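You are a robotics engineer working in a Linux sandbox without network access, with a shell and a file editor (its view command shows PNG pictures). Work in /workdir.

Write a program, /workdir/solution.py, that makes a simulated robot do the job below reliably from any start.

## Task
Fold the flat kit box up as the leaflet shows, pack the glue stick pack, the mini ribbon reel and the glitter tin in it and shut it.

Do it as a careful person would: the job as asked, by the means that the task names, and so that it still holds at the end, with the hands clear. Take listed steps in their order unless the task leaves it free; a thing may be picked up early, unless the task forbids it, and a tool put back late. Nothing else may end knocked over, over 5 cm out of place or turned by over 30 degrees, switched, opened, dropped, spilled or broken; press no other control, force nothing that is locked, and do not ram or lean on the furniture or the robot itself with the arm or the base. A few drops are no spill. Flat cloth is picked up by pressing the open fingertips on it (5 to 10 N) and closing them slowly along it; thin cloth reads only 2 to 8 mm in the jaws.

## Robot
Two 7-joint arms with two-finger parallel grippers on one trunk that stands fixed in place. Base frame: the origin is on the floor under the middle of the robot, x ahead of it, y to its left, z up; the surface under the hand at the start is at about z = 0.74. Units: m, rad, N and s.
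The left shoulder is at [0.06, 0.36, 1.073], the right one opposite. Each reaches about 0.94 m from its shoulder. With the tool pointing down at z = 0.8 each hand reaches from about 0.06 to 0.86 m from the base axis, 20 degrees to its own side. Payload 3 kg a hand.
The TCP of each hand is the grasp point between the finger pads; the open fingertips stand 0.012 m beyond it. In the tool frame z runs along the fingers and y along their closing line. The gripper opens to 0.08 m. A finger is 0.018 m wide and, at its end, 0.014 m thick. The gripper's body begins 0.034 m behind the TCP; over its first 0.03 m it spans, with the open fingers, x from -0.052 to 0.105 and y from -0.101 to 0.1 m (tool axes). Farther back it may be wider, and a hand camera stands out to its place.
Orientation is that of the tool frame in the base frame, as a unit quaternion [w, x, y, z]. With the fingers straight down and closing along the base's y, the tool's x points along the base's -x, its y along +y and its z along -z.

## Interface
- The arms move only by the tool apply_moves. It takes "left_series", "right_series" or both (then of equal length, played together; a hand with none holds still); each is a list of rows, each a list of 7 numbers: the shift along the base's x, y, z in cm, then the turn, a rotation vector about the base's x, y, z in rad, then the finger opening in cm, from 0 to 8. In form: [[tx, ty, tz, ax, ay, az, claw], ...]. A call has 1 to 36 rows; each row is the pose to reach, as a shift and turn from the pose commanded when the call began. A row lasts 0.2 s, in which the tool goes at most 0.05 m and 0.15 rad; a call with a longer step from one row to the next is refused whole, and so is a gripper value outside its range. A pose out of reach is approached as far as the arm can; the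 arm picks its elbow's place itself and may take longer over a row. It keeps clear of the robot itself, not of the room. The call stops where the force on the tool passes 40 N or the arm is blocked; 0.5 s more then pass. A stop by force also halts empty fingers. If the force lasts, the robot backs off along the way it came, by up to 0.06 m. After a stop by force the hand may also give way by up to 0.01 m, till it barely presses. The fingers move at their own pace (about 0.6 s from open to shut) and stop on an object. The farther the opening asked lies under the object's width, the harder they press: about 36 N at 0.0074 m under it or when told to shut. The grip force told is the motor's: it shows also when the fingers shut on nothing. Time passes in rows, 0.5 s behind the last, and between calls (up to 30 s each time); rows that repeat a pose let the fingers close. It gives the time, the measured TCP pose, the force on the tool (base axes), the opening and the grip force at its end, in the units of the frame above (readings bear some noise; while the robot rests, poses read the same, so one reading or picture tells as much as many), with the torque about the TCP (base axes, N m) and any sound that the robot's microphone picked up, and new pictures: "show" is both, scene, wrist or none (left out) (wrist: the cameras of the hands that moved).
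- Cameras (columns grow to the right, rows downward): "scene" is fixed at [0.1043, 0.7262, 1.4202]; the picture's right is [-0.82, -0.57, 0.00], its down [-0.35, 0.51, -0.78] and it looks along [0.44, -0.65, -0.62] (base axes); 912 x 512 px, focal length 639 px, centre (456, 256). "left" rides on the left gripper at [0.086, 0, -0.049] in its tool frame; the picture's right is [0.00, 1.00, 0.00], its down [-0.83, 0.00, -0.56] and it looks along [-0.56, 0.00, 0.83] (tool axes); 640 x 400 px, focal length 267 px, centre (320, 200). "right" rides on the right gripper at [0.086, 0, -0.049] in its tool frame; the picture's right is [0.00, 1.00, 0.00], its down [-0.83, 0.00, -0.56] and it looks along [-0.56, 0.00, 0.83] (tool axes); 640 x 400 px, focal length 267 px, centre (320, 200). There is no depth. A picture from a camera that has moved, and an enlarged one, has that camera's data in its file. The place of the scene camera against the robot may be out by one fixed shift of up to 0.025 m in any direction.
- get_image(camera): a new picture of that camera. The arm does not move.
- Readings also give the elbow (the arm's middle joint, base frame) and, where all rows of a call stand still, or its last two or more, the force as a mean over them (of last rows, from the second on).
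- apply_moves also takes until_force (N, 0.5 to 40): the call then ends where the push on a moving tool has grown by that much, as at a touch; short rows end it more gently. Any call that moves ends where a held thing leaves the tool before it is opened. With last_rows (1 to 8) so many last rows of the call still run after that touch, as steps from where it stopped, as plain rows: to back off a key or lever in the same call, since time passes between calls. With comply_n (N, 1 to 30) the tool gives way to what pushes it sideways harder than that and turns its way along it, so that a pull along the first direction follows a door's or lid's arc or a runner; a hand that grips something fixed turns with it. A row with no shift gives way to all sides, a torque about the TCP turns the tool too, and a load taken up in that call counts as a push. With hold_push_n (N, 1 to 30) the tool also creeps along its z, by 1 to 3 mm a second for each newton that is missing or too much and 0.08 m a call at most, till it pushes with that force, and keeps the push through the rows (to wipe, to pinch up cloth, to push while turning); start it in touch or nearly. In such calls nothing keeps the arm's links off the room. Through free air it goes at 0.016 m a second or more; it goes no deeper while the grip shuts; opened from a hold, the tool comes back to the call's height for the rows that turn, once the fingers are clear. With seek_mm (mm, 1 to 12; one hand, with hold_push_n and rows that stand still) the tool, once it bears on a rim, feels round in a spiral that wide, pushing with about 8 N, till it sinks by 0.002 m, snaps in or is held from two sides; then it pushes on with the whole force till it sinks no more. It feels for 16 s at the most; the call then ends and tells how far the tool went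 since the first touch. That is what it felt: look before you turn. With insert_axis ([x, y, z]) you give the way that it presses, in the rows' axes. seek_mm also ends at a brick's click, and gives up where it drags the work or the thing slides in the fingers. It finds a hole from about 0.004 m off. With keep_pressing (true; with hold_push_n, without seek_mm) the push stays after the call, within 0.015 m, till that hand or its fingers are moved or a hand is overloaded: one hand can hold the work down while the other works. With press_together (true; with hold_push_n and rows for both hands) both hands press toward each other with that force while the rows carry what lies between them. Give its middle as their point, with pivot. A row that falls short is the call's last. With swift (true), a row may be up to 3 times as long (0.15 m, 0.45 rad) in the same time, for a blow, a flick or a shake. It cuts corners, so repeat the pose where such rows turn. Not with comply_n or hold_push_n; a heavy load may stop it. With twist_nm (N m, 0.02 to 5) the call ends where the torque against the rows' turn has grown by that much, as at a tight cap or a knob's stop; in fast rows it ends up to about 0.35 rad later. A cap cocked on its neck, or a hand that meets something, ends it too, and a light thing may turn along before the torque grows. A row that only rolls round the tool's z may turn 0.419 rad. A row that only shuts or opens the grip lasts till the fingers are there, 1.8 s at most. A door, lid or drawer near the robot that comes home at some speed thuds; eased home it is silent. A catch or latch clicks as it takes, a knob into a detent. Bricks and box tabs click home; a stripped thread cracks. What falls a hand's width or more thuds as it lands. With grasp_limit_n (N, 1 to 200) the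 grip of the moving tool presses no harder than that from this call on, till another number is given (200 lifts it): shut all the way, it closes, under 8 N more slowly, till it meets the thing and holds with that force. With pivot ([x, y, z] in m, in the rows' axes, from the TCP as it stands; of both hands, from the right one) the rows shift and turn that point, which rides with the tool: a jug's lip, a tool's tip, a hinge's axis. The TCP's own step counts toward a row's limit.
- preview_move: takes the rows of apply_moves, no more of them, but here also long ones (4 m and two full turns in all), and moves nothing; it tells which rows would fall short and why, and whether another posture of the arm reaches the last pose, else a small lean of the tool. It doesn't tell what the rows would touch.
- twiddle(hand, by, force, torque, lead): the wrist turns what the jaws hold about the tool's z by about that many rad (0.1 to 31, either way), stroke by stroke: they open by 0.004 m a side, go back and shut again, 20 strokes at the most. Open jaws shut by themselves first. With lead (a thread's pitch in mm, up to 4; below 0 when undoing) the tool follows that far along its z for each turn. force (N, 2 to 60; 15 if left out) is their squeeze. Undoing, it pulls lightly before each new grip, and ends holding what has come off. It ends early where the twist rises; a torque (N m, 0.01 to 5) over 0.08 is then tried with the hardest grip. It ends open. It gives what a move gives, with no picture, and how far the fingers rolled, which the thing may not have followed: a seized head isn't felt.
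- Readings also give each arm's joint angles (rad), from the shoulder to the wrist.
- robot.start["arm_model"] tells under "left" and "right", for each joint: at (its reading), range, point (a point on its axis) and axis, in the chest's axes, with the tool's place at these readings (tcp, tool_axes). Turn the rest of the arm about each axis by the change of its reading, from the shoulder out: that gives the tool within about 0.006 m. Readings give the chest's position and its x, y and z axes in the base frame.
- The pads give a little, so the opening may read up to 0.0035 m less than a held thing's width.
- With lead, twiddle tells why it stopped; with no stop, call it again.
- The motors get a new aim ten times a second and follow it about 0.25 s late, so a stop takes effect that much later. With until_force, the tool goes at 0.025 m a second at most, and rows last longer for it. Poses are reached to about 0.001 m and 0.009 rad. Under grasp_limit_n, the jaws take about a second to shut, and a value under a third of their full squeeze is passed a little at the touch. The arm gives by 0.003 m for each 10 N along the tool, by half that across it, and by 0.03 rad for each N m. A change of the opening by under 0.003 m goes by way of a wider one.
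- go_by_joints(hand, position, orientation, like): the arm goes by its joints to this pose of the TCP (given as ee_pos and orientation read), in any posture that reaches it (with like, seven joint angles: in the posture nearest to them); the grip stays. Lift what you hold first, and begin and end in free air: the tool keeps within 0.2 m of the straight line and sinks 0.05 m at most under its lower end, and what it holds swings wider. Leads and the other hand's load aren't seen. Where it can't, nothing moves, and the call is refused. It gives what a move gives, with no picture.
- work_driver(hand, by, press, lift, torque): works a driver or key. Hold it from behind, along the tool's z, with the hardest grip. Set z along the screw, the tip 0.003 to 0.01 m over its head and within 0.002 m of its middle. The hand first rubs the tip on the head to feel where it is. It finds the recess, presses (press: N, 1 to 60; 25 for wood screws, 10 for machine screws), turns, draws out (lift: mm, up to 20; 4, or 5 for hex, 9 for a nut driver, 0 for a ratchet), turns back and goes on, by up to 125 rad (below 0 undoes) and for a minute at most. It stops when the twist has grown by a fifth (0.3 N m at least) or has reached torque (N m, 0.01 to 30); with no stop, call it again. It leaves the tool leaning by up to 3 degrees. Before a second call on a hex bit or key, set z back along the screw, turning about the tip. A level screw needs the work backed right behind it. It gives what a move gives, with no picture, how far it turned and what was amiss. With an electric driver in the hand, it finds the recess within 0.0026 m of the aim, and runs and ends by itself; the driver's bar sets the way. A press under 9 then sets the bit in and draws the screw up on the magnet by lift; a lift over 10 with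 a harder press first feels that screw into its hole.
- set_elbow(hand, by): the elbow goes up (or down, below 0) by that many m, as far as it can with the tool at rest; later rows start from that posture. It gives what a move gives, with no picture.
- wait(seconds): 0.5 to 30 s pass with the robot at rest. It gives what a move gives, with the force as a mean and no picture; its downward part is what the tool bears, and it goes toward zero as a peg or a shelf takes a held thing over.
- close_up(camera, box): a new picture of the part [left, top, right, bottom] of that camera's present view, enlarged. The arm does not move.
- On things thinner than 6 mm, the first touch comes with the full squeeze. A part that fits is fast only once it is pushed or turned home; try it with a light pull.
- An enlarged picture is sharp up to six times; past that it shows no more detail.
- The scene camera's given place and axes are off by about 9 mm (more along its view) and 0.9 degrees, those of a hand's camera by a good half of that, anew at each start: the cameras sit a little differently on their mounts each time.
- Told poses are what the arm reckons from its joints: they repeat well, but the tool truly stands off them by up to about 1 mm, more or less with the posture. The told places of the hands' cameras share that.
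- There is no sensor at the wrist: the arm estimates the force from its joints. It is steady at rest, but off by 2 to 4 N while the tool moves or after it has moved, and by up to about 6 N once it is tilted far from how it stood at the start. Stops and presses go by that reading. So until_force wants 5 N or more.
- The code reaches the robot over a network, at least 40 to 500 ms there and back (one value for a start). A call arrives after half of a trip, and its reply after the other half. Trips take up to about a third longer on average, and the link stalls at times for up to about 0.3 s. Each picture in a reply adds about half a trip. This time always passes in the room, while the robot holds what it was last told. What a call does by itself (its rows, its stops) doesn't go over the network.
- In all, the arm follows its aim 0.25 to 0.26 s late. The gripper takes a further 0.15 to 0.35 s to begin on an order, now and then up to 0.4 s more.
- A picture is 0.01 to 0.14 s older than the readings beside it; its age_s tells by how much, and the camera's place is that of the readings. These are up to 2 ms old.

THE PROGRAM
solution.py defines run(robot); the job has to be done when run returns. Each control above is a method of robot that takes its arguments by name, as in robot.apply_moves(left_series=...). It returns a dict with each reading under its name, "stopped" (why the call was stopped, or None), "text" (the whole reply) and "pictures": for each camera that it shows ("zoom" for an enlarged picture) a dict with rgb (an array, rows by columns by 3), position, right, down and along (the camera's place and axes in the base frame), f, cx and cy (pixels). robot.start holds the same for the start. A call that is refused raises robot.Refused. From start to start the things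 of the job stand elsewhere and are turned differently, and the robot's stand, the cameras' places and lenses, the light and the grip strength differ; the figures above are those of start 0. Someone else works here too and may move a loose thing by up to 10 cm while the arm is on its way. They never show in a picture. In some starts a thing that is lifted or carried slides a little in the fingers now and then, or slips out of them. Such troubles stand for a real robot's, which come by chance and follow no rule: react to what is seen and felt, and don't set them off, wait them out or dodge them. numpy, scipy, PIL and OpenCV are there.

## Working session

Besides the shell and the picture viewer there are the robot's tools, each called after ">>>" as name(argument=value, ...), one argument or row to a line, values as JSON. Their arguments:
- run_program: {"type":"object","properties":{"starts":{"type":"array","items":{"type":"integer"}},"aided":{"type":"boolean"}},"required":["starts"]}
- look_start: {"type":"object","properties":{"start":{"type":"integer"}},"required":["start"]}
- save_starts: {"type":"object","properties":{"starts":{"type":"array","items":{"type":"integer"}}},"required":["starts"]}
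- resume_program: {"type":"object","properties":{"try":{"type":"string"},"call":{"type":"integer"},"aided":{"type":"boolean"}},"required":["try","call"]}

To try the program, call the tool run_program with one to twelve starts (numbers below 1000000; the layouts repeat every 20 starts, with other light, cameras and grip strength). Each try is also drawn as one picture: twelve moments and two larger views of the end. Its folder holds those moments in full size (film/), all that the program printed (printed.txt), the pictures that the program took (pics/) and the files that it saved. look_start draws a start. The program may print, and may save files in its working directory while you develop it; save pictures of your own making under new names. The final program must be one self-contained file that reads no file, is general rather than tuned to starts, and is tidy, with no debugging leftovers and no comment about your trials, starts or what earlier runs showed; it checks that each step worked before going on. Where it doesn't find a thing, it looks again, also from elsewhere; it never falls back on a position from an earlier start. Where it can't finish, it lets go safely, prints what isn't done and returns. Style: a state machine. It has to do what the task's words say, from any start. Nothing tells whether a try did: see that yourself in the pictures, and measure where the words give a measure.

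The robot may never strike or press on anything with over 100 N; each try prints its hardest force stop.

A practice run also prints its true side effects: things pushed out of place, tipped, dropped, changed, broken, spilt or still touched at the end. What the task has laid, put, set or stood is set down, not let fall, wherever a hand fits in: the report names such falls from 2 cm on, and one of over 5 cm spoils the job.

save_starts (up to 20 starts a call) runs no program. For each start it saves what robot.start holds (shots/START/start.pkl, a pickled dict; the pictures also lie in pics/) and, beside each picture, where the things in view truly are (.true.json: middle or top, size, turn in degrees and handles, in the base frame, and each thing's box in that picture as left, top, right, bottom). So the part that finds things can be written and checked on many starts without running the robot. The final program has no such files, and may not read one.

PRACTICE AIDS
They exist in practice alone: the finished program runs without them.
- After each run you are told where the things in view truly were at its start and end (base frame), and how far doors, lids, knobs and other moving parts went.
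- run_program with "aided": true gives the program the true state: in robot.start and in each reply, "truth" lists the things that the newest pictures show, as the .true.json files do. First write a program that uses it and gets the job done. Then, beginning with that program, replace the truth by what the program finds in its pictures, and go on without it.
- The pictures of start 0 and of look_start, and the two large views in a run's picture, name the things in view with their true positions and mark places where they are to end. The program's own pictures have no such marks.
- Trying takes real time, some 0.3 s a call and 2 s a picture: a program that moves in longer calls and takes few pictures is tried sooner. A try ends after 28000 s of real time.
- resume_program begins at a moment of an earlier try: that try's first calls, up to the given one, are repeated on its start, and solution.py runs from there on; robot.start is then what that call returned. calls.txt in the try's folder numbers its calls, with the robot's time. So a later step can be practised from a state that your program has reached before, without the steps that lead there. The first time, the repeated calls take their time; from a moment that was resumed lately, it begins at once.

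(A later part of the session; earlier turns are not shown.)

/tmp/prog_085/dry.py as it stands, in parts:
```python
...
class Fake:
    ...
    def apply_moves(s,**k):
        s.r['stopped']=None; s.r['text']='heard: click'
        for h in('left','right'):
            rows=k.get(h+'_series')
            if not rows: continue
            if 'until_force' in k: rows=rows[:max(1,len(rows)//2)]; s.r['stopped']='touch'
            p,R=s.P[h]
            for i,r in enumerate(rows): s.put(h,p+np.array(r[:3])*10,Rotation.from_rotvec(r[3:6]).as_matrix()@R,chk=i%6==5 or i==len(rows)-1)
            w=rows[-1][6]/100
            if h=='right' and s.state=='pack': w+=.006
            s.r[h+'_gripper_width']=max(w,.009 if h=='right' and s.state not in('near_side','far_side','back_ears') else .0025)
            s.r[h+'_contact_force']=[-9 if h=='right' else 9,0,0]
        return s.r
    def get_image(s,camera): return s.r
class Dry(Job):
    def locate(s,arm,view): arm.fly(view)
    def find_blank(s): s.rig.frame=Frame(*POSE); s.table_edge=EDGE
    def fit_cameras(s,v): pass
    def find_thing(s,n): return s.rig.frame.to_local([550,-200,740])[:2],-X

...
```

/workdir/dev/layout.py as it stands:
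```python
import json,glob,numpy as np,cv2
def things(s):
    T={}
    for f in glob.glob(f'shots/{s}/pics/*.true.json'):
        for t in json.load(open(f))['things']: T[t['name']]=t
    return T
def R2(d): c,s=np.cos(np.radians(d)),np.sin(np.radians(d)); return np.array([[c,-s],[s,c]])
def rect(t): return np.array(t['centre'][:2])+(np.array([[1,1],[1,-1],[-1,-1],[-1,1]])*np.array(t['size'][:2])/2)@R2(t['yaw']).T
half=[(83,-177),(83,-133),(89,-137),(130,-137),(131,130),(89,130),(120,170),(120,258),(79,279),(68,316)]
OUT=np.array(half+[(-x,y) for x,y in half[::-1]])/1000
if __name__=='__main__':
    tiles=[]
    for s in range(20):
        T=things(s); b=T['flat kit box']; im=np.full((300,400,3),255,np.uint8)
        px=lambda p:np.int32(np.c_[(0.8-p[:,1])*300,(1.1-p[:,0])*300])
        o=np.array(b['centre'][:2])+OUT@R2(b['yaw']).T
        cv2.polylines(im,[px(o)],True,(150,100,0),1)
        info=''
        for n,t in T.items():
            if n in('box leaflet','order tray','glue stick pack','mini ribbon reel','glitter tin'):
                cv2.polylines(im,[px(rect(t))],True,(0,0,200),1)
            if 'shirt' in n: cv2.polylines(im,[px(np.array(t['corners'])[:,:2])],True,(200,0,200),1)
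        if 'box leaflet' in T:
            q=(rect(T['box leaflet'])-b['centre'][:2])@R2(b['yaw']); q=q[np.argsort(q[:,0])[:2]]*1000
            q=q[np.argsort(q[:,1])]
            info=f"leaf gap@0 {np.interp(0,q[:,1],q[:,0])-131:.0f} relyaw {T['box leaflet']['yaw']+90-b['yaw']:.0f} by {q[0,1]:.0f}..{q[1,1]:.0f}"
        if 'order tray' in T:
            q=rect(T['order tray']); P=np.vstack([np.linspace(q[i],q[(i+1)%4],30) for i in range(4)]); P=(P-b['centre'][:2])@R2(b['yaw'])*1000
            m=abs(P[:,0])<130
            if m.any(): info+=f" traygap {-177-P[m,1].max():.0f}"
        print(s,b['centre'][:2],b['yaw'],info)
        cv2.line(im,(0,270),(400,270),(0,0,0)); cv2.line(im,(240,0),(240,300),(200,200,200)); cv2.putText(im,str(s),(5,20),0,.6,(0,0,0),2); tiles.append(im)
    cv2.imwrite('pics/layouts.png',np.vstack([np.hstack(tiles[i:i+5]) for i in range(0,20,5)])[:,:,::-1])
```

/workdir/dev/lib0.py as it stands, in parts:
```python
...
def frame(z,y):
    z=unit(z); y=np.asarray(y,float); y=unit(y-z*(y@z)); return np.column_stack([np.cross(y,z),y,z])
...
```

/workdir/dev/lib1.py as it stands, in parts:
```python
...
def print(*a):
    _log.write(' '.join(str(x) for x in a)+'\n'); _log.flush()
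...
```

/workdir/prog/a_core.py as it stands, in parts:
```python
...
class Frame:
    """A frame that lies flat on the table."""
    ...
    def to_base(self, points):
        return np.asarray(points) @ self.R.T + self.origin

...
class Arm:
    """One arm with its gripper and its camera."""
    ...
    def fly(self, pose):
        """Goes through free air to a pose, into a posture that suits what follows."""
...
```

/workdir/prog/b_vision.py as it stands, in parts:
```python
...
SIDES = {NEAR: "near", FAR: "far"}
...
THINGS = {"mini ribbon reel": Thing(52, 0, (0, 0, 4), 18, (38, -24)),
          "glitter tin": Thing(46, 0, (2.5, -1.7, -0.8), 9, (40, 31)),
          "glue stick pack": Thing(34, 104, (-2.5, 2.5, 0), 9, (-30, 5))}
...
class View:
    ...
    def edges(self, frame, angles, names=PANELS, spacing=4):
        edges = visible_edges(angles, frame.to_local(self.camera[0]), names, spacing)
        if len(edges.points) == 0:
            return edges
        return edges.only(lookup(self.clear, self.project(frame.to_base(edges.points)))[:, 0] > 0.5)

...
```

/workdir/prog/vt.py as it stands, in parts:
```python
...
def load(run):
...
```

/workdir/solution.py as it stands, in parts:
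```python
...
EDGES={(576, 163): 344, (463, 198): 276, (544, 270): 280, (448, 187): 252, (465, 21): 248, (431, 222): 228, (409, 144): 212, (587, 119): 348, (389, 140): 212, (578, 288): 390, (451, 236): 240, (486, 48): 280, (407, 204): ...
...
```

```bash
cd /workdir; python3 - <<'E'
p='/workdir/prog/dry.py'; s=open(p).read()
s=s[:s.index('class Dry(Job)')]+'''import json,glob
class FV:
    def locate(s,frame,angles,ranges,shapes): return frame,dict(angles)
    def search(s,*a): return Frame(*POSE)
    def agreement(s,*a): return 1
    def table_edge(s,*a): return EDGE
    def clutter(s,*a): return np.random.rand()
    def find(s,thing,around,reach):
        n=[k for k in THINGS if THINGS[k] is thing][0]; p,y=PL[n]
        return (p,y) if np.abs(p-around)[:2].max()<reach else None
def look(arm,pose=None):
    if pose: arm.fly(pose)
    return FV()
Arm.look=look
fit=lambda v,f,*a:f
class Dry(Job):
    def pry_side(s,arm,side,*a): super().pry_side(arm,side,*a); s.angles[SIDES[side]+' side']=20
    def pick_up(s,n,p): s.n=n; f.gw=THINGS[n].width; super().pick_up(n,p)
    def set_down(s,t): super().set_down(t); PL[s.n]=(s.rig.frame.to_base([*t.spot,3]),90); f.gw=0
exec(open('/workdir/prog/edges.txt').read())
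YAW=[-14,-1,16,24,2,6,-22,1,-34,3,16,24,-27,-36,0,-3,-19,15,21,-9]
if __name__=='__main__':
  for i in (map(int,sys.argv[2:]) if sys.argv[2:] else range(20)):
    xy=list(EDGES)[i]; EDGE=round((EDGES[xy]-40)/50)*50+40; POSE=(*xy,YAW[i]); PL={}
    for g in glob.glob(f'/workdir/shots/{i}/pics/*.true.json'):
        d=json.load(open(g))
        for t in d if isinstance(d,list) else d['things']:
            if t['name'] in THINGS: PL[t['name']]=(np.r_[np.array(t['centre'][:2])*1000,744],t['yaw'])
    f=Fake(); f.gw=0; j=Dry(f); st='survey'; n=0
    while st not in('done',sys.argv[1]) and n<70: f.state=st; st=getattr(j,st)(); n+=1
    print(i,POSE,st,n,' '.join(f'{k[0]}/{k[1]}:e{v[0]:.0f},m{v[1]:.2f}@{v[2]},el{v[3]:.2f}' for k,v in f.rep.items() if v[0]>1 or v[1]<.14 or v[3]<.75),flush=True)
'''
s=s.replace("            if h=='right' and s.state=='pack': w+=.006\n","            if h=='right' and s.state=='pack': w=max(w,s.gw/1000)\n")
open(p,'w').write(s)
E
(timeout 500 python3 prog/dry.py done 4 13 19 > /tmp/d1 2>&1 &  timeout 500 python3 prog/dry.py done 14 8 9 > /tmp/d2 2>&1; wait); cat /tmp/d1 /tmp/d2
```

```text
Traceback (most recent call last):
  File "/workdir/prog/dry.py", line 69, in <module>
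    while st not in('done',sys.argv[1]) and n<70: f.state=st; st=getattr(j,st)(); n+=1
                                                                 ~~~~~~~~~~~~~^^
  File "<string>", line 1273, in pack
  File "/workdir/prog/dry.py", line 57, in pick_up
    def pick_up(s,n,p): s.n=n; f.gw=THINGS[n].width; super().pick_up(n,p)
                                                     ~~~~~~~~~~~~~~~^^^^^
  File "<string>", line 1306, in pick_up
Failed: the fingers did not get down beside the mini ribbon reel
Traceback (most recent call last):
  File "/workdir/prog/dry.py", line 69, in <module>
    while st not in('done',sys.argv[1]) and n<70: f.state=st; st=getattr(j,st)(); n+=1
                                                                 ~~~~~~~~~~~~~^^
  File "<string>", line 1273, in pack
  File "/workdir/prog/dry.py", line 57, in pick_up
    def pick_up(s,n,p): s.n=n; f.gw=THINGS[n].width; super().pick_up(n,p)
                                                     ~~~~~~~~~~~~~~~^^^^^
  File "<string>", line 1306, in pick_up
Failed: the fingers did not get down beside the mini ribbon reel
```

```bash
cd /workdir; sed -i "s/if 'until_force' in k: rows/if k.get('until_force',8)!=8: rows/" prog/dry.py; (timeout 500 python3 prog/dry.py done 0 2 4 6 10 12 13 15 17 19 > /tmp/d1 2>&1 &  timeout 500 python3 prog/dry.py done 1 3 5 7 14 8 9 11 16 18 > /tmp/d2 2>&1; wait); cat /tmp/d1 /tmp/d2 | cut -c1-260
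```

```text
0 (576, 163, -14) done 35 back_ears/l:e0,m0.13@4,el2.26 wings/l:e0,m0.12@4,el2.29 wings/r:e0,m0.05@7,el0.93
2 (544, 270, 16) done 35 back_ears/l:e0,m0.13@4,el2.27 wings/l:e0,m0.11@4,el2.30 wings/r:e0,m0.05@7,el0.93
4 (465, 21, 2) done 35 back_ears/l:e0,m0.13@4,el2.27 wings/l:e0,m0.11@4,el2.30 wings/r:e0,m0.05@7,el0.93
6 (409, 144, -22) done 35 back_ears/l:e0,m0.13@4,el2.27 wings/l:e0,m0.11@4,el2.30 wings/r:e0,m0.05@7,el0.93
10 (451, 236, 16) done 35 back_ears/l:e0,m0.13@4,el2.27 wings/l:e0,m0.11@4,el2.30 wings/r:e0,m0.05@7,el0.93
12 (407, 204, -27) done 35 back_ears/l:e0,m0.13@4,el2.27 wings/l:e0,m0.11@4,el2.30 wings/r:e0,m0.05@7,el0.93
13 (499, 187, -36) done 35 back_ears/l:e0,m0.13@4,el2.26 wings/l:e0,m0.12@4,el2.29 wings/r:e0,m0.05@7,el0.93
15 (462, 210, -3) done 35 back_ears/l:e0,m0.13@4,el2.27 wings/l:e0,m0.11@4,el2.30 wings/r:e0,m0.05@7,el0.93
17 (489, 244, 15) done 35 back_ears/l:e0,m0.13@4,el2.26 wings/l:e0,m0.12@4,el2.29 wings/r:e0,m0.05@7,el0.93
19 (423, 216, -9) done 35 back_ears/l:e0,m0.13@4,el2.27 wings/l:e0,m0.11@4,el2.30 wings/r:e0,m0.05@7,el0.93
1 (463, 198, -1) done 35 back_ears/l:e0,m0.13@4,el2.27 wings/l:e0,m0.11@4,el2.30 wings/r:e0,m0.05@7,el0.93
3 (448, 187, 24) done 35 calibrate/l:e2,m0.15@4,el2.49 back_ears/l:e0,m0.13@4,el2.27 wings/l:e0,m0.11@4,el2.30 wings/r:e0,m0.05@7,el0.93
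5 (431, 222, 6) done 35 back_ears/l:e0,m0.13@4,el2.27 wings/l:e0,m0.11@4,el2.30 wings/r:e0,m0.05@7,el0.93 pack/r:e0,m0.05@3,el0.87
7 (587, 119, 1) done 35 back_ears/l:e0,m0.13@4,el2.26 wings/l:e0,m0.12@4,el2.29 wings/r:e0,m0.05@7,el0.93
14 (627, 156, 0) done 35 wings/r:e0,m0.05@7,el0.85
8 (389, 140, -34) done 35 near_side/r:e0,m0.05@7,el2.04 back_ears/l:e0,m0.13@4,el2.27 wings/l:e0,m0.11@4,el2.30 wings/r:e0,m0.05@7,el0.93
9 (578, 288, 3) done 35 wings/r:e0,m0.05@7,el0.85
11 (486, 48, 24) done 35 calibrate/l:e1,m0.15@4,el2.24 back_ears/l:e0,m0.13@4,el2.27 wings/l:e0,m0.11@4,el2.30 wings/r:e0,m0.05@7,el0.93
16 (566, 186, -19) done 35 wings/r:e0,m0.05@7,el0.85
18 (531, 182, 21) done 35 back_ears/l:e0,m0.13@4,el2.27 wings/l:e0,m0.11@4,el2.30 wings/r:e0,m0.05@7,el0.93
```

>>> run_program(
  starts=[0,3,4,5,8,9,11,12,13,14],
  aided=true,
)

```text
start 0: the program ran to its end; ended at 848 s after 415 calls; force stops 0; side effects: none; picture: runs/086_start0/film.png
truly, at the start (base frame, m): flat kit box middle [0.576, 0.163, 0.741], turned -14.0 degrees; glue stick pack middle [0.434, -0.227, 0.752], turned -50.0 degrees; flat kit box inside top [0.576, 0.164, 0.743], turned -14.0 degrees; mini ribbon reel middle [0.544, -0.123, 0.753], turned -39.0 degrees; glitter tin middle [0.51, -0.203, 0.753], turned -64.0 degrees; flat kit box right side middle [0.682, 0.136, 0.741], turned to 0.0 degrees (shut 90.0, open 0.0); flat kit box back wall middle [0.601, 0.264, 0.741], turned to -0.0 degrees (shut 90.0, open 0.0); flat kit box right back ear middle [0.706, 0.237, 0.741], turned to 0.0 degrees (shut 90.0, open 0.0); flat kit box front wall middle [0.55, 0.061, 0.741], turned to -0.0 degrees (shut 90.0, open 0.0); flat kit box left side middle [0.47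, 0.189, 0.741], turned to 0.0 degrees (shut 90.0, open 0.0); flat kit box right front ear middle [0.656, 0.033, 0.741], turned to -0.0 degrees (shut 90.0, open 0.0); flat kit box left back ear middle [0.495, 0.29, 0.741], turned to 0.0 degrees (shut 90.0, open 0.0); flat kit box wall top middle [0.544, 0.036, 0.741], turned to -0.0 degrees (shut 90.0, open 0.0); flat kit box lid middle [0.625, 0.36, 0.741], turned to 0.0 degrees (shut 90.0, open 0.0); flat kit box right lid wing middle [0.722, 0.339, 0.741], turned to 0.0 degrees (shut 90.0, open 0.0); box leaflet middle [0.874, 0.09, 0.873], turned -77.0 degrees
truly, at the end (base frame, m): flat kit box middle [0.451, 0.254, 0.741], turned 0.0 degrees; glue stick pack middle [0.434, -0.227, 0.752], turned -50.0 degrees; flat kit box inside top [0.451, 0.255, 0.743], turned 0.0 degrees; mini ribbon reel middle [0.489, 0.227, 0.752], turned 6.0 degrees; glitter tin middle [0.491, 0.282, 0.752], turned -4.0 degrees; flat kit box lid flap middle [0.451, 0.493, 0.881], turned to 46.7 degrees (shut 90.0, open 0.0); flat kit box wall top middle [0.451, 0.175, 0.787], turned to 85.9 degrees (shut 90.0, open 0.0); flat kit box front wall middle [0.451, 0.172, 0.764], turned to 89.4 degrees (shut 90.0, open 0.0); flat kit box inner wall middle [0.451, 0.179, 0.765], turned to 93.1 degrees (shut 90.0, open 0.0); flat kit box lid middle [0.451, 0.432, 0.815], turned to 4.2 degrees (shut 90.0, open 0.0); flat kit box left lid wing middle [0.369, 0.423, 0.83], turned to 89.4 degrees (shut 90.0, open 0.0); flat kit box right lid wing middle [0.533, 0.424, 0.83], turned to 90.2 degrees (shut 90.0, open 0.0); flat kit box left side middle [0.364, 0.253, 0.764], turned to 89.0 degrees (shut 90.0, open 0.0); flat kit box right side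 middle [0.538, 0.254, 0.764], turned to 89.0 degrees (shut 90.0, open 0.0); order tray middle [0.495, -0.183, 0.746], turned -54.0 degrees; flat kit box left back ear middle [0.39, 0.332, 0.764], turned to 88.7 degrees (shut 90.0, open 0.0)
truly, parts that move: flat kit box right side turns from 90 (shut) to 0 (open) degrees: 0 at the start, 0 to 142.6 on the way, 89 at the end; flat kit box back wall turns from 90 (shut) to 0 (open) degrees: -0 at the start, -1.6 to 34.6 on the way, 34.6 at the end; flat kit box right back ear turns from 90 (shut) to 0 (open) degrees: 0 at the start, -16.5 to 166.9 on the way, 90.8 at the end; flat kit box front wall turns from 90 (shut) to 0 (open) degrees: -0 at the start, -0.1 to 93.5 on the way, 89.4 at the end; flat kit box left side turns from 90 (shut) to 0 (open) degrees: 0 at the start, 0 to 143.7 on the way, 89 at the end; flat kit box right front ear turns from 90 (shut) to 0 (open) degrees: -0 at the start, -16.5 to 165.8 on the way, 89.6 at the end; flat kit box left back ear turns from 90 (shut) to 0 (open) degrees: 0 at the start, -18.7 to 166.6 on the way, 88.7 at the end; flat kit box wall top turns from 90 (shut) to 0 (open) degrees: -0 at the start, -0 to 89.1 on the way, 85.9 at the end

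start 3: the program ran to its end; ended at 610 s after 339 calls; force stops 0; side effects: none; picture: runs/086_start3/film.png
truly, at the start (base frame, m): flat kit box middle [0.448, 0.187, 0.741], turned 24.0 degrees; glue stick pack middle [0.555, -0.166, 0.752], turned 68.0 degrees; flat kit box inside top [0.448, 0.188, 0.743], turned 24.0 degrees; mini ribbon reel middle [0.412, -0.117, 0.753], turned 79.0 degrees; glitter tin middle [0.499, -0.11, 0.753], turned 54.0 degrees; purple t-shirt middle [0.782, -0.155, 0.776], its own corners (two of the hem, then the upper outer ends) [[0.782, -0.075, 0.742], [0.793, -0.147, 0.742], [0.69, -0.202, 0.741], [0.865, -0.1, 0.741]], the middle of its top edge [0.769, -0.237, 0.745], 19% lying open; order tray middle [0.488, -0.133, 0.746], turned 64.0 degrees; flat kit box right side middle [0.548, 0.231, 0.741], turned to 0.0 degrees (shut 90.0, open 0.0); flat kit box right back ear middle [0.506, 0.326, 0.741], turned to 0.0 degrees (shut 90.0, open 0.0); flat kit box back wall middle [0.406, 0.282, 0.741], turned to -0.0 degrees (shut 90.0, open 0.0); box leaflet middle [0.786, 0.303, 0.873], turned -74.0 degrees; flat kit box right front ear middle [0.591, 0.133, 0.741], turned to -0.0 degrees (shut 90.0, open 0.0); flat kit box inner wall middle [0.511, 0.044, 0.741], turned to -0.0 degrees (shut 90.0, open 0.0); flat kit box front wall middle [0.491, 0.091, 0.741], turned to -0.0 degrees (shut 90.0, open 0.0); flat kit box right lid wing middle [0.456, 0.415, 0.741], turned to 0.0 degrees (shut 90.0, open 0.0); flat kit box wall top middle [0.501, 0.068, 0.741], turned to -0.0 degrees (shut 90.0, open 0.0)
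truly, at the end (base frame, m): flat kit box middle [0.443, 0.261, 0.741], turned 0.0 degrees; glue stick pack middle [0.555, -0.166, 0.752], turned 68.0 degrees; flat kit box inside top [0.443, 0.263, 0.743], turned 0.0 degrees; mini ribbon reel middle [0.412, -0.117, 0.753], turned 79.0 degrees; glitter tin middle [0.499, -0.11, 0.753], turned 54.0 degrees; flat kit box lid flap middle [0.444, 0.502, 0.879], turned to 46.5 degrees (shut 90.0, open 0.0); flat kit box wall top middle [0.443, 0.182, 0.787], turned to 83.3 degrees (shut 90.0, open 0.0); flat kit box front wall middle [0.443, 0.179, 0.764], turned to 89.4 degrees (shut 90.0, open 0.0); flat kit box inner wall middle [0.443, 0.186, 0.765], turned to 95.8 degrees (shut 90.0, open 0.0); flat kit box lid middle [0.444, 0.44, 0.814], turned to 3.9 degrees (shut 90.0, open 0.0); flat kit box right lid wing middle [0.526, 0.432, 0.829], turned to 89.4 degrees (shut 90.0, open 0.0); flat kit box left lid wing middle [0.361, 0.432, 0.829], turned to 88.7 degrees (shut 90.0, open 0.0); order tray middle [0.488, -0.133, 0.746], turned 64.0 degrees; flat kit box left side middle [0.356, 0.261, 0.764], turned to 88.9 degrees (shut 90.0, open 0.0); flat kit box right side middle [0.53, 0.261, 0.764], turned to 88.9 degrees (shut 90.0, open 0.0); flat kit box left back ear middle [0.382, 0.34, 0.764], turned to 88.0 degrees (shut 90.0, open 0.0)
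truly, parts that move: flat kit box right side turns from 90 (shut) to 0 (open) degrees: 0 at the start, 0 to 143 on the way, 88.9 at the end; flat kit box right back ear turns from 90 (shut) to 0 (open) degrees: 0 at the start, -17.5 to 165.9 on the way, 89.2 at the end; flat kit box back wall turns from 90 (shut) to 0 (open) degrees: -0 at the start, -1.6 to 34.4 on the way, 34.2 at the end; flat kit box right front ear turns from 90 (shut) to 0 (open) degrees: -0 at the start, -17.5 to 165.4 on the way, 89.6 at the end; flat kit box inner wall turns from 90 (shut) to 0 (open) degrees: -0 at the start, -0 to 110.4 on the way, 95.8 at the end; flat kit box front wall turns from 90 (shut) to 0 (open) degrees: -0 at the start, -0.1 to 91 on the way, 89.4 at the end; flat kit box right lid wing turns from 90 (shut) to 0 (open) degrees: 0 at the start, 0 to 172 on the way, 89.4 at the end; flat kit box wall top turns from 90 (shut) to 0 (open) degrees: -0 at the start, -0 to 86.8 on the way, 83.3 at the end

start 4: the program ran to its end; ended at 695 s after 361 calls; force stops 1, the hardest at 40 N; side effects: none; picture: runs/086_start4/film.png
truly, at the start (base frame, m): flat kit box middle [0.465, 0.021, 0.741], turned 2.0 degrees; glue stick pack middle [0.405, -0.395, 0.752], turned -7.0 degrees; flat kit box inside top [0.465, 0.023, 0.743], turned 2.0 degrees; mini ribbon reel middle [0.413, -0.244, 0.753], turned 4.0 degrees; glitter tin middle [0.443, -0.326, 0.753], turned -21.0 degrees; order tray middle [0.419, -0.321, 0.746], turned -11.0 degrees; flat kit box back wall middle [0.462, 0.125, 0.741], turned to -0.0 degrees (shut 90.0, open 0.0); flat kit box right back ear middle [0.571, 0.128, 0.741], turned to 0.0 degrees (shut 90.0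, open 0.0); flat kit box right side middle [0.574, 0.025, 0.741], turned to 0.0 degrees (shut 90.0, open 0.0); purple t-shirt middle [0.782, -0.355, 0.776], its own corners (two of the hem, then the upper outer ends) [[0.783, -0.275, 0.742], [0.793, -0.347, 0.742], [0.69, -0.402, 0.741], [0.865, -0.3, 0.741]], the middle of its top edge [0.769, -0.437, 0.745], 19% lying open; flat kit box left back ear middle [0.353, 0.121, 0.741], turned to 0.0 degrees (shut 90.0, open 0.0); flat kit box left side middle [0.356, 0.017, 0.741], turned to 0.0 degrees (shut 90.0, open 0.0); box leaflet middle [0.721, -0.016, 0.873], turned -103.0 degrees; flat kit box lid middle [0.459, 0.224, 0.741], turned to 0.0 degrees (shut 90.0, open 0.0); flat kit box front wall middle [0.469, -0.083, 0.741], turned to -0.0 degrees (shut 90.0, open 0.0); flat kit box right lid wing middle [0.558, 0.23, 0.741], turned to 0.0 degrees (shut 90.0, open 0.0)
truly, at the end (base frame, m): flat kit box middle [0.446, 0.26, 0.741], turned 0.0 degrees; glue stick pack middle [0.405, -0.395, 0.752], turned -7.0 degrees; flat kit box inside top [0.446, 0.261, 0.743], turned 0.0 degrees; mini ribbon reel middle [0.483, 0.234, 0.752], turned 4.0 degrees; glitter tin middle [0.485, 0.289, 0.752], turned -5.0 degrees; flat kit box lid flap middle [0.446, 0.502, 0.877], turned to 46.4 degrees (shut 90.0, open 0.0); flat kit box wall top middle [0.446, 0.181, 0.787], turned to 83.0 degrees (shut 90.0, open 0.0); flat kit box front wall middle [0.446, 0.178, 0.764], turned to 89.4 degrees (shut 90.0, open 0.0); flat kit box inner wall middle [0.446, 0.185, 0.765], turned to 96.0 degrees (shut 90.0, open 0.0); flat kit box lid middle [0.446, 0.44, 0.812], turned to 6.3 degrees (shut 90.0, open 0.0); flat kit box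 left lid wing middle [0.364, 0.432, 0.827], turned to 88.1 degrees (shut 90.0, open 0.0); flat kit box right lid wing middle [0.53, 0.432, 0.827], turned to 82.4 degrees (shut 90.0, open 0.0); flat kit box left side middle [0.359, 0.26, 0.764], turned to 88.9 degrees (shut 90.0, open 0.0); flat kit box right side middle [0.533, 0.26, 0.764], turned to 88.9 degrees (shut 90.0, open 0.0); box leaflet middle [0.721, -0.016, 0.873], turned -103.0 degrees; flat kit box left back ear middle [0.384, 0.339, 0.764], turned to 88.2 degrees (shut 90.0, open 0.0)
truly, parts that move: flat kit box back wall turns from 90 (shut) to 0 (open) degrees: -0 at the start, -1.6 to 31.7 on the way, 31.5 at the end; flat kit box right back ear turns from 90 (shut) to 0 (open) degrees: 0 at the start, -16 to 161.8 on the way, 89.8 at the end; flat kit box right side turns from 90 (shut) to 0 (open) degrees: 0 at the start, 0 to 142.5 on the way, 88.9 at the end; flat kit box left back ear turns from 90 (shut) to 0 (open) degrees: 0 at the start, -23.4 to 165.5 on the way, 88.2 at the end; flat kit box left side turns from 90 (shut) to 0 (open) degrees: 0 at the start, 0 to 145.5 on the way, 88.9 at the end; flat kit box lid turns from 90 (shut) to 0 (open) degrees: 0 at the start, -1.6 to 14.4 on the way, 6.3 at the end; flat kit box front wall turns from 90 (shut) to 0 (open) degrees: -0 at the start, -0.1 to 93.1 on the way, 89.4 at the end; flat kit box right lid wing turns from 90 (shut) to 0 (open) degrees: 0 at the start, 0 to 160.5 on the way, 82.4 at the end

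start 5: the program ran to its end; ended at 779 s after 432 calls; force stops 2, the hardest at 40 N; side effects: none; picture: runs/086_start5/film.png
truly, at the start (base frame, m): flat kit box middle [0.431, 0.222, 0.741], turned 6.0 degrees; glue stick pack middle [0.388, -0.273, 0.752], turned -26.0 degrees; flat kit box inside top [0.431, 0.224, 0.743], turned 6.0 degrees; mini ribbon reel middle [0.445, -0.133, 0.753], turned -15.0 degrees; glitter tin middle [0.447, -0.22, 0.753], turned -40.0 degrees; flat kit box right side middle [0.539, 0.234, 0.741], turned to 0.0 degrees (shut 90.0, open 0.0); flat kit box front wall middle [0.441, 0.119, 0.741], turned to -0.0 degrees (shut 90.0, open 0.0); flat kit box right front ear middle [0.55, 0.127, 0.741], turned to -0.0 degrees (shut 90.0, open 0.0); flat kit box wall top middle [0.444, 0.093, 0.741], turned to -0.0 degrees (shut 90.0, open 0.0); flat kit box inner wall middle [0.446, 0.068, 0.741], turned to -0.0 degrees (shut 90.0, open 0.0); flat kit box back wall middle [0.42, 0.326, 0.741], turned to -0.0 degrees (shut 90.0, open 0.0); flat kit box right back ear middle [0.529, 0.337, 0.741], turned to 0.0 degrees (shut 90.0, open 0.0); flat kit box left side middle [0.322, 0.211, 0.741], turned to 0.0 degrees (shut 90.0, open 0.0); box leaflet middle [0.738, 0.194, 0.873], turned -100.0 degrees; flat kit box left front ear middle [0.333, 0.105, 0.741], turned to -0.0 degrees (shut 90.0, open 0.0); order tray middle [0.425, -0.208, 0.746], turned -30.0 degrees
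truly, at the end (base frame, m): flat kit box middle [0.445, 0.261, 0.741], turned 0.0 degrees; glue stick pack middle [0.388, -0.273, 0.752], turned -26.0 degrees; flat kit box inside top [0.445, 0.262, 0.743], turned 0.0 degrees; mini ribbon reel middle [0.482, 0.234, 0.752], turned 0.0 degrees; glitter tin middle [0.484, 0.291, 0.752], turned -10.0 degrees; flat kit box lid flap middle [0.443, 0.5, 0.881], turned to 46.0 degrees (shut 90.0, open 0.0); flat kit box wall top middle [0.445, 0.182, 0.787], turned to 79.7 degrees (shut 90.0, open 0.0); flat kit box front wall middle [0.445, 0.179, 0.764], turned to 89.4 degrees (shut 90.0, open 0.0); flat kit box inner wall middle [0.445, 0.186, 0.766], turned to 99.2 degrees (shut 90.0, open 0.0); flat kit box lid middle [0.444, 0.439, 0.815], turned to 4.2 degrees (shut 90.0, open 0.0); flat kit box right lid wing middle [0.526, 0.431, 0.831], turned to 89.7 degrees (shut 90.0, open 0.0); flat kit box left lid wing middle [0.361, 0.43, 0.831], turned to 87.7 degrees (shut 90.0, open 0.0); flat kit box left side middle [0.358, 0.26, 0.764], turned to 88.8 degrees (shut 90.0, open 0.0); flat kit box right side middle [0.532, 0.261, 0.764], turned to 88.8 degrees (shut 90.0, open 0.0); order tray middle [0.425, -0.208, 0.746], turned -30.0 degrees; flat kit box left back ear middle [0.383, 0.339, 0.764], turned to 88.8 degrees (shut 90.0, open 0.0)
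truly, parts that move: flat kit box right side turns from 90 (shut) to 0 (open) degrees: 0 at the start, 0 to 143 on the way, 88.8 at the end; flat kit box front wall turns from 90 (shut) to 0 (open) degrees: -0 at the start, -0.1 to 90.7 on the way, 89.4 at the end; flat kit box right front ear turns from 90 (shut) to 0 (open) degrees: -0 at the start, -17.2 to 167.9 on the way, 89.6 at the end; flat kit box wall top turns from 90 (shut) to 0 (open) degrees: -0 at the start, -0 to 84.9 on the way, 79.7 at the end; flat kit box inner wall turns from 90 (shut) to 0 (open) degrees: -0 at the start, -0 to 119.4 on the way, 99.2 at the end; flat kit box back wall turns from 90 (shut) to 0 (open) degrees: -0 at the start, -1.6 to 50.3 on the way, 34.8 at the end; flat kit box right back ear turns from 90 (shut) to 0 (open) degrees: 0 at the start, -17.1 to 166.5 on the way, 90 at the end; flat kit box left side turns from 90 (shut) to 0 (open) degrees: 0 at the start, 0 to 145.2 on the way, 88.8 at the end

start 8: the program ran to its end; ended at 740 s after 370 calls; force stops 1, the hardest at 40 N; side effects: none; picture: runs/086_start8/film.png
truly, at the start (base frame, m): flat kit box middle [0.389, 0.14, 0.741], turned -34.0 degrees; glue stick pack middle [0.549, -0.263, 0.752], turned 130.0 degrees; flat kit box inside top [0.39, 0.141, 0.743], turned -34.0 degrees; mini ribbon reel middle [0.439, -0.368, 0.753], turned 141.0 degrees; glitter tin middle [0.474, -0.287, 0.753], turned 116.0 degrees; flat kit box right front ear middle [0.42, -0.009, 0.741], turned to -0.0 degrees (shut 90.0, open 0.0); flat kit box front wall middle [0.331, 0.054, 0.741], turned to -0.0 degrees (shut 90.0, open 0.0); flat kit box right side middle [0.48, 0.079,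 0.741], turned to 0.0 degrees (shut 90.0, open 0.0); flat kit box wall top middle [0.316, 0.032, 0.741], turned to -0.0 degrees (shut 90.0, open 0.0); flat kit box inner wall middle [0.302, 0.011, 0.741], turned to -0.0 degrees (shut 90.0, open 0.0); order tray middle [0.488, -0.307, 0.746], turned 126.0 degrees; flat kit box right back ear middle [0.538, 0.165, 0.741], turned to 0.0 degrees (shut 90.0, open 0.0); flat kit box back wall middle [0.448, 0.226, 0.741], turned to -0.0 degrees (shut 90.0, open 0.0); flat kit box left front ear middle [0.239, 0.113, 0.741], turned to -0.0 degrees (shut 90.0, open 0.0); flat kit box left side middle [0.299, 0.201, 0.741], turned to 0.0 degrees (shut 90.0, open 0.0); flat kit box left back ear middle [0.357, 0.287, 0.741], turned to 0.0 degrees (shut 90.0, open 0.0)
truly, at the end (base frame, m): flat kit box middle [0.446, 0.261, 0.741], turned 0.0 degrees; glue stick pack middle [0.549, -0.263, 0.752], turned 130.0 degrees; flat kit box inside top [0.446, 0.263, 0.743], turned 0.0 degrees; mini ribbon reel middle [0.485, 0.237, 0.752], turned 110.0 degrees; glitter tin middle [0.486, 0.292, 0.752], turned 71.0 degrees; flat kit box lid flap middle [0.446, 0.501, 0.88], turned to 46.9 degrees (shut 90.0, open 0.0); flat kit box wall top middle [0.447, 0.183, 0.787], turned to 87.2 degrees (shut 90.0, open 0.0); flat kit box front wall middle [0.447, 0.179, 0.764], turned to 89.3 degrees (shut 90.0, open 0.0); flat kit box inner wall middle [0.447, 0.187, 0.765], turned to 91.9 degrees (shut 90.0, open 0.0); flat kit box lid middle [0.446, 0.44, 0.815], turned to 4.1 degrees (shut 90.0, open 0.0); flat kit box left lid wing middle [0.363, 0.431, 0.83], turned to 88.1 degrees (shut 90.0, open 0.0); flat kit box right lid wing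 middle [0.528, 0.432, 0.83], turned to 89.5 degrees (shut 90.0, open 0.0); flat kit box left side middle [0.36, 0.261, 0.764], turned to 89.1 degrees (shut 90.0, open 0.0); flat kit box right side middle [0.533, 0.262, 0.764], turned to 89.1 degrees (shut 90.0, open 0.0); flat kit box left back ear middle [0.385, 0.339, 0.764], turned to 91.1 degrees (shut 90.0, open 0.0); flat kit box back wall middle [0.446, 0.362, 0.754], turned to 34.4 degrees (shut 90.0, open 0.0)
truly, parts that move: flat kit box right front ear turns from 90 (shut) to 0 (open) degrees: -0 at the start, -15.1 to 166 on the way, 89.6 at the end; flat kit box front wall turns from 90 (shut) to 0 (open) degrees: -0 at the start, -0.1 to 91.5 on the way, 89.3 at the end; flat kit box right side turns from 90 (shut) to 0 (open) degrees: 0 at the start, 0 to 142.3 on the way, 89.1 at the end; flat kit box wall top turns from 90 (shut) to 0 (open) degrees: -0 at the start, -0 to 92.6 on the way, 87.2 at the end; flat kit box inner wall turns from 90 (shut) to 0 (open) degrees: -0 at the start, -0 to 111.1 on the way, 91.9 at the end; flat kit box right back ear turns from 90 (shut) to 0 (open) degrees: 0 at the start, -15.1 to 168.4 on the way, 91.2 at the end; flat kit box back wall turns from 90 (shut) to 0 (open) degrees: -0 at the start, -1.6 to 34.5 on the way, 34.4 at the end; flat kit box left front ear turns from 90 (shut) to 0 (open) degrees: -0 at the start, -16.5 to 166.3 on the way, 89.6 at the end

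start 9: the program ran to its end; ended at 816 s after 413 calls; force stops 0; side effects: none; picture: runs/086_start9/film.png
truly, at the start (base frame, m): flat kit box middle [0.578, 0.288, 0.741], turned 3.0 degrees; glue stick pack middle [0.552, -0.142, 0.752], turned -19.0 degrees; flat kit box inside top [0.578, 0.289, 0.743], turned 3.0 degrees; mini ribbon reel middle [0.593, 0.004, 0.753], turned -8.0 degrees; glitter tin middle [0.605, -0.083, 0.753], turned -33.0 degrees; order tray middle [0.582, -0.073, 0.746], turned -23.0 degrees; flat kit box left side middle [0.469, 0.282, 0.741], turned to 0.0 degrees (shut 90.0, open 0.0); flat kit box front wall middle [0.583, 0.184, 0.741], turned to -0.0 degrees (shut 90.0, open 0.0); flat kit box left front ear middle [0.475, 0.176, 0.741], turned to -0.0 degrees (shut 90.0, open 0.0); flat kit box wall top middle [0.585, 0.158, 0.741], turned to -0.0 degrees (shut 90.0, open 0.0); flat kit box back wall middle [0.573, 0.392, 0.741], turned to -0.0 degrees (shut 90.0, open 0.0); flat kit box left back ear middle [0.464, 0.386, 0.741], turned to 0.0 degrees (shut 90.0, open 0.0); flat kit box inner wall middle [0.586, 0.132, 0.741], turned to -0.0 degrees (shut 90.0, open 0.0); flat kit box right side middle [0.687, 0.293, 0.741], turned to 0.0 degrees (shut 90.0, open 0.0); flat kit box right front ear middle [0.692, 0.187, 0.741], turned to -0.0 degrees (shut 90.0, open 0.0); purple t-shirt middle [0.882, -0.155, 0.776], its own corners (two of the hem, then the upper outer ends) [[0.882, -0.075, 0.742], [0.893, -0.148, 0.742], [0.79, -0.202, 0.741], [0.965, -0.1, 0.741]], the middle of its top edge [0.869, -0.237, 0.745], 19% lying open
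truly, at the end (base frame, m): flat kit box middle [0.452, 0.254, 0.741], turned 0.0 degrees; glue stick pack middle [0.552, -0.142, 0.752], turned -19.0 degrees; flat kit box inside top [0.452, 0.255, 0.743], turned 0.0 degrees; mini ribbon reel middle [0.593, 0.004, 0.753], turned -8.0 degrees; glitter tin middle [0.605, -0.083, 0.753], turned -33.0 degrees; flat kit box lid flap middle [0.451, 0.493, 0.881], turned to 46.8 degrees (shut 90.0, open 0.0); flat kit box wall top middle [0.453, 0.175, 0.787], turned to 87.6 degrees (shut 90.0, open 0.0); flat kit box front wall middle [0.453, 0.172, 0.764], turned to 89.4 degrees (shut 90.0, open 0.0); flat kit box inner wall middle [0.453, 0.179, 0.765], turned to 91.5 degrees (shut 90.0, open 0.0); flat kit box lid middle [0.452, 0.432, 0.815], turned to 4.0 degrees (shut 90.0, open 0.0); flat kit box right lid wing middle [0.534, 0.424, 0.83], turned to 90.0 degrees (shut 90.0, open 0.0); flat kit box left lid wing middle [0.369, 0.424, 0.83], turned to 89.0 degrees (shut 90.0, open 0.0); order tray middle [0.582, -0.073, 0.746], turned -23.0 degrees; flat kit box left side middle [0.366, 0.253, 0.764], turned to 89.1 degrees (shut 90.0, open 0.0); flat kit box right side middle [0.539, 0.254, 0.764], turned to 89.1 degrees (shut 90.0, open 0.0); flat kit box left back ear middle [0.391, 0.33, 0.764], turned to 92.8 degrees (shut 90.0, open 0.0)
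truly, parts that move: flat kit box left side turns from 90 (shut) to 0 (open) degrees: 0 at the start, 0 to 143.5 on the way, 89.1 at the end; flat kit box front wall turns from 90 (shut) to 0 (open) degrees: -0 at the start, -0.1 to 91.6 on the way, 89.4 at the end; flat kit box left front ear turns from 90 (shut) to 0 (open) degrees: -0 at the start, -18.6 to 165.1 on the way, 89.6 at the end; flat kit box wall top turns from 90 (shut) to 0 (open) degrees: -0 at the start, -0 to 90.1 on the way, 87.6 at the end; flat kit box back wall turns from 90 (shut) to 0 (open) degrees: -0 at the start, -1.7 to 50.3 on the way, 34.6 at the end; flat kit box left back ear turns from 90 (shut) to 0 (open) degrees: 0 at the start, -18.5 to 166.5 on the way, 92.8 at the end; flat kit box inner wall turns from 90 (shut) to 0 (open) degrees: -0 at the start, -0 to 109.8 on the way, 91.5 at the end; flat kit box right side turns from 90 (shut) to 0 (open) degrees: 0 at the start, 0 to 143 on the way, 89.1 at the end

start 11: the program ran to its end; ended at 663 s after 352 calls; force stops 2, the hardest at 40 N; side effects: none; picture: runs/086_start11/film.png
truly, at the start (base frame, m): flat kit box middle [0.486, 0.048, 0.741], turned 24.0 degrees; glue stick pack middle [0.5, -0.204, 0.752], turned 175.0 degrees; flat kit box inside top [0.485, 0.049, 0.743], turned 24.0 degrees; mini ribbon reel middle [0.496, -0.355, 0.753], turned -174.0 degrees; glitter tin middle [0.463, -0.274, 0.753], turned 161.0 degrees; order tray middle [0.488, -0.278, 0.746], turned 171.0 degrees; flat kit box left side middle [0.386, 0.003, 0.741], turned to 0.0 degrees (shut 90.0, open 0.0); flat kit box left back ear middle [0.344, 0.097, 0.741], turned to 0.0 degrees (shut 90.0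, open 0.0); flat kit box back wall middle [0.443, 0.143, 0.741], turned to -0.0 degrees (shut 90.0, open 0.0); flat kit box left front ear middle [0.431, -0.095, 0.741], turned to -0.0 degrees (shut 90.0, open 0.0); flat kit box front wall middle [0.529, -0.047, 0.741], turned to -0.0 degrees (shut 90.0, open 0.0); flat kit box wall top middle [0.54, -0.071, 0.741], turned to -0.0 degrees (shut 90.0, open 0.0); flat kit box right side middle [0.585, 0.093, 0.741], turned to 0.0 degrees (shut 90.0, open 0.0); flat kit box left lid wing middle [0.311, 0.195, 0.741], turned to 0.0 degrees (shut 90.0, open 0.0); flat kit box inner wall middle [0.55, -0.094, 0.741], turned to -0.0 degrees (shut 90.0, open 0.0); flat kit box lid middle [0.402, 0.233, 0.741], turned to 0.0 degrees (shut 90.0, open 0.0)
truly, at the end (base frame, m): flat kit box middle [0.443, 0.261, 0.741], turned 0.0 degrees; glue stick pack middle [0.5, -0.204, 0.752], turned 175.0 degrees; flat kit box inside top [0.443, 0.263, 0.743], turned 0.0 degrees; glitter tin middle [0.463, -0.274, 0.753], turned 161.0 degrees; flat kit box lid flap middle [0.444, 0.502, 0.879], turned to 46.4 degrees (shut 90.0, open 0.0); flat kit box wall top middle [0.443, 0.182, 0.787], turned to 87.6 degrees (shut 90.0, open 0.0); flat kit box front wall middle [0.443, 0.179, 0.764], turned to 89.3 degrees (shut 90.0, open 0.0); flat kit box inner wall middle [0.443, 0.186, 0.765], turned to 91.5 degrees (shut 90.0, open 0.0); flat kit box lid middle [0.444, 0.44, 0.814], turned to 4.1 degrees (shut 90.0, open 0.0); flat kit box right lid wing middle [0.526, 0.431, 0.829], turned to 90.7 degrees (shut 90.0, open 0.0); flat kit box left lid wing middle [0.362, 0.432, 0.829], turned to 88.5 degrees (shut 90.0, open 0.0); flat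 kit box left side middle [0.356, 0.261, 0.764], turned to 89.1 degrees (shut 90.0, open 0.0); flat kit box right side middle [0.53, 0.26, 0.764], turned to 89.1 degrees (shut 90.0, open 0.0); flat kit box left back ear middle [0.382, 0.339, 0.764], turned to 90.4 degrees (shut 90.0, open 0.0); flat kit box back wall middle [0.444, 0.361, 0.754], turned to 34.1 degrees (shut 90.0, open 0.0); flat kit box right back ear middle [0.505, 0.338, 0.764], turned to 91.5 degrees (shut 90.0, open 0.0)
truly, parts that move: flat kit box left side turns from 90 (shut) to 0 (open) degrees: 0 at the start, 0 to 145.9 on the way, 89.1 at the end; flat kit box left back ear turns from 90 (shut) to 0 (open) degrees: 0 at the start, -24.4 to 166.5 on the way, 90.4 at the end; flat kit box back wall turns from 90 (shut) to 0 (open) degrees: -0 at the start, -1.7 to 34.1 on the way, 34.1 at the end; flat kit box left front ear turns from 90 (shut) to 0 (open) degrees: -0 at the start, -24.4 to 165.6 on the way, 89.6 at the end; flat kit box front wall turns from 90 (shut) to 0 (open) degrees: -0 at the start, -0.1 to 91.7 on the way, 89.3 at the end; flat kit box wall top turns from 90 (shut) to 0 (open) degrees: -0 at the start, -0 to 95.6 on the way, 87.6 at the end; flat kit box right side turns from 90 (shut) to 0 (open) degrees: 0 at the start, 0 to 142.8 on the way, 89.1 at the end; flat kit box left lid wing turns from 90 (shut) to 0 (open) degrees: 0 at the start, 0 to 172 on the way, 88.5 at the end

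start 12: the program ran to its end; ended at 638 s after 365 calls; force stops 0; side effects: none; picture: runs/086_start12/film.png
truly, at the start (base frame, m): flat kit box middle [0.407, 0.204, 0.741], turned -27.0 degrees; glue stick pack middle [0.375, -0.204, 0.752], turned -88.0 degrees; flat kit box inside top [0.408, 0.206, 0.743], turned -27.0 degrees; mini ribbon reel middle [0.526, -0.188, 0.753], turned -77.0 degrees; glitter tin middle [0.45, -0.231, 0.753], turned -102.0 degrees; order tray middle [0.45, -0.206, 0.746], turned -92.0 degrees; flat kit box right back ear middle [0.551, 0.246, 0.741], turned to 0.0 degrees (shut 90.0, open 0.0); box leaflet middle [0.737, 0.092, 0.873], turned -90.0 degrees; flat kit box right lid wing middle [0.59, 0.342, 0.741], turned to 0.0 degrees (shut 90.0, open 0.0); flat kit box right side middle [0.504, 0.154, 0.741], turned to 0.0 degrees (shut 90.0, open 0.0); flat kit box back wall middle [0.455, 0.297, 0.741], turned to -0.0 degrees (shut 90.0, open 0.0); flat kit box lid middle [0.5, 0.385, 0.741], turned to 0.0 degrees (shut 90.0, open 0.0); flat kit box right front ear middle [0.455, 0.059, 0.741], turned to -0.0 degrees (shut 90.0, open 0.0); flat kit box lid flap middle [0.543, 0.469, 0.741], turned to 0.0 degrees (shut 90.0, open 0.0); purple t-shirt middle [0.782, -0.255, 0.776], its own corners (two of the hem, then the upper outer ends) [[0.783, -0.175, 0.742], [0.793, -0.247, 0.742], [0.69, -0.302, 0.741], [0.865, -0.2, 0.741]], the middle of its top edge [0.769, -0.337, 0.745], 19% lying open; flat kit box left back ear middle [0.358, 0.346, 0.741], turned to 0.0 degrees (shut 90.0, open 0.0)
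truly, at the end (base frame, m): flat kit box middle [0.446, 0.263, 0.741], turned 0.0 degrees; glue stick pack middle [0.375, -0.204, 0.752], turned -88.0 degrees; flat kit box inside top [0.446, 0.264, 0.743], turned 0.0 degrees; mini ribbon reel middle [0.526, -0.188, 0.753], turned -77.0 degrees; glitter tin middle [0.45, -0.231, 0.753], turned -102.0 degrees; flat kit box lid flap middle [0.445, 0.501, 0.882], turned to 46.0 degrees (shut 90.0, open 0.0); flat kit box wall top middle [0.447, 0.184, 0.787], turned to 86.8 degrees (shut 90.0, open 0.0); flat kit box front wall middle [0.447, 0.181, 0.764], turned to 89.4 degrees (shut 90.0, open 0.0); flat kit box inner wall middle [0.446, 0.188, 0.765], turned to 92.3 degrees (shut 90.0, open 0.0); flat kit box lid middle [0.445, 0.441, 0.815], turned to 6.4 degrees (shut 90.0, open 0.0); flat kit box right lid wing middle [0.527, 0.433, 0.83], turned to 89.3 degrees (shut 90.0, open 0.0); flat kit box left lid wing middle [0.363, 0.432, 0.83], turned to 88.2 degrees (shut 90.0, open 0.0); flat kit box left side middle [0.359, 0.262, 0.764], turned to 89.0 degrees (shut 90.0, open 0.0); flat kit box right side middle [0.533, 0.263, 0.764], turned to 89.0 degrees (shut 90.0, open 0.0); order tray middle [0.45, -0.206, 0.746], turned -92.0 degrees; box leaflet middle [0.74, 0.092, 0.873], turned -90.0 degrees
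truly, parts that move: flat kit box right back ear turns from 90 (shut) to 0 (open) degrees: 0 at the start, -17.3 to 165.6 on the way, 90 at the end; flat kit box right lid wing turns from 90 (shut) to 0 (open) degrees: 0 at the start, 0 to 172 on the way, 89.3 at the end; flat kit box right side turns from 90 (shut) to 0 (open) degrees: 0 at the start, 0 to 143 on the way, 89 at the end; flat kit box back wall turns from 90 (shut) to 0 (open) degrees: -0 at the start, -2.1 to 34.2 on the way, 33.2 at the end; flat kit box lid turns from 90 (shut) to 0 (open) degrees: 0 at the start, -0.4 to 10.6 on the way, 6.4 at the end; flat kit box right front ear turns from 90 (shut) to 0 (open) degrees: -0 at the start, -17.3 to 167.6 on the way, 89.6 at the end; flat kit box lid flap turns from 90 (shut) to 0 (open) degrees: 0 at the start, 0 to 94 on the way, 46 at the end; flat kit box left back ear turns from 90 (shut) to 0 (open) degrees: 0 at the start, -15.6 to 168 on the way, 90 at the end

start 13: the program ran to its end; ended at 776 s after 402 calls; force stops 0; side effects: none; picture: runs/086_start13/film.png
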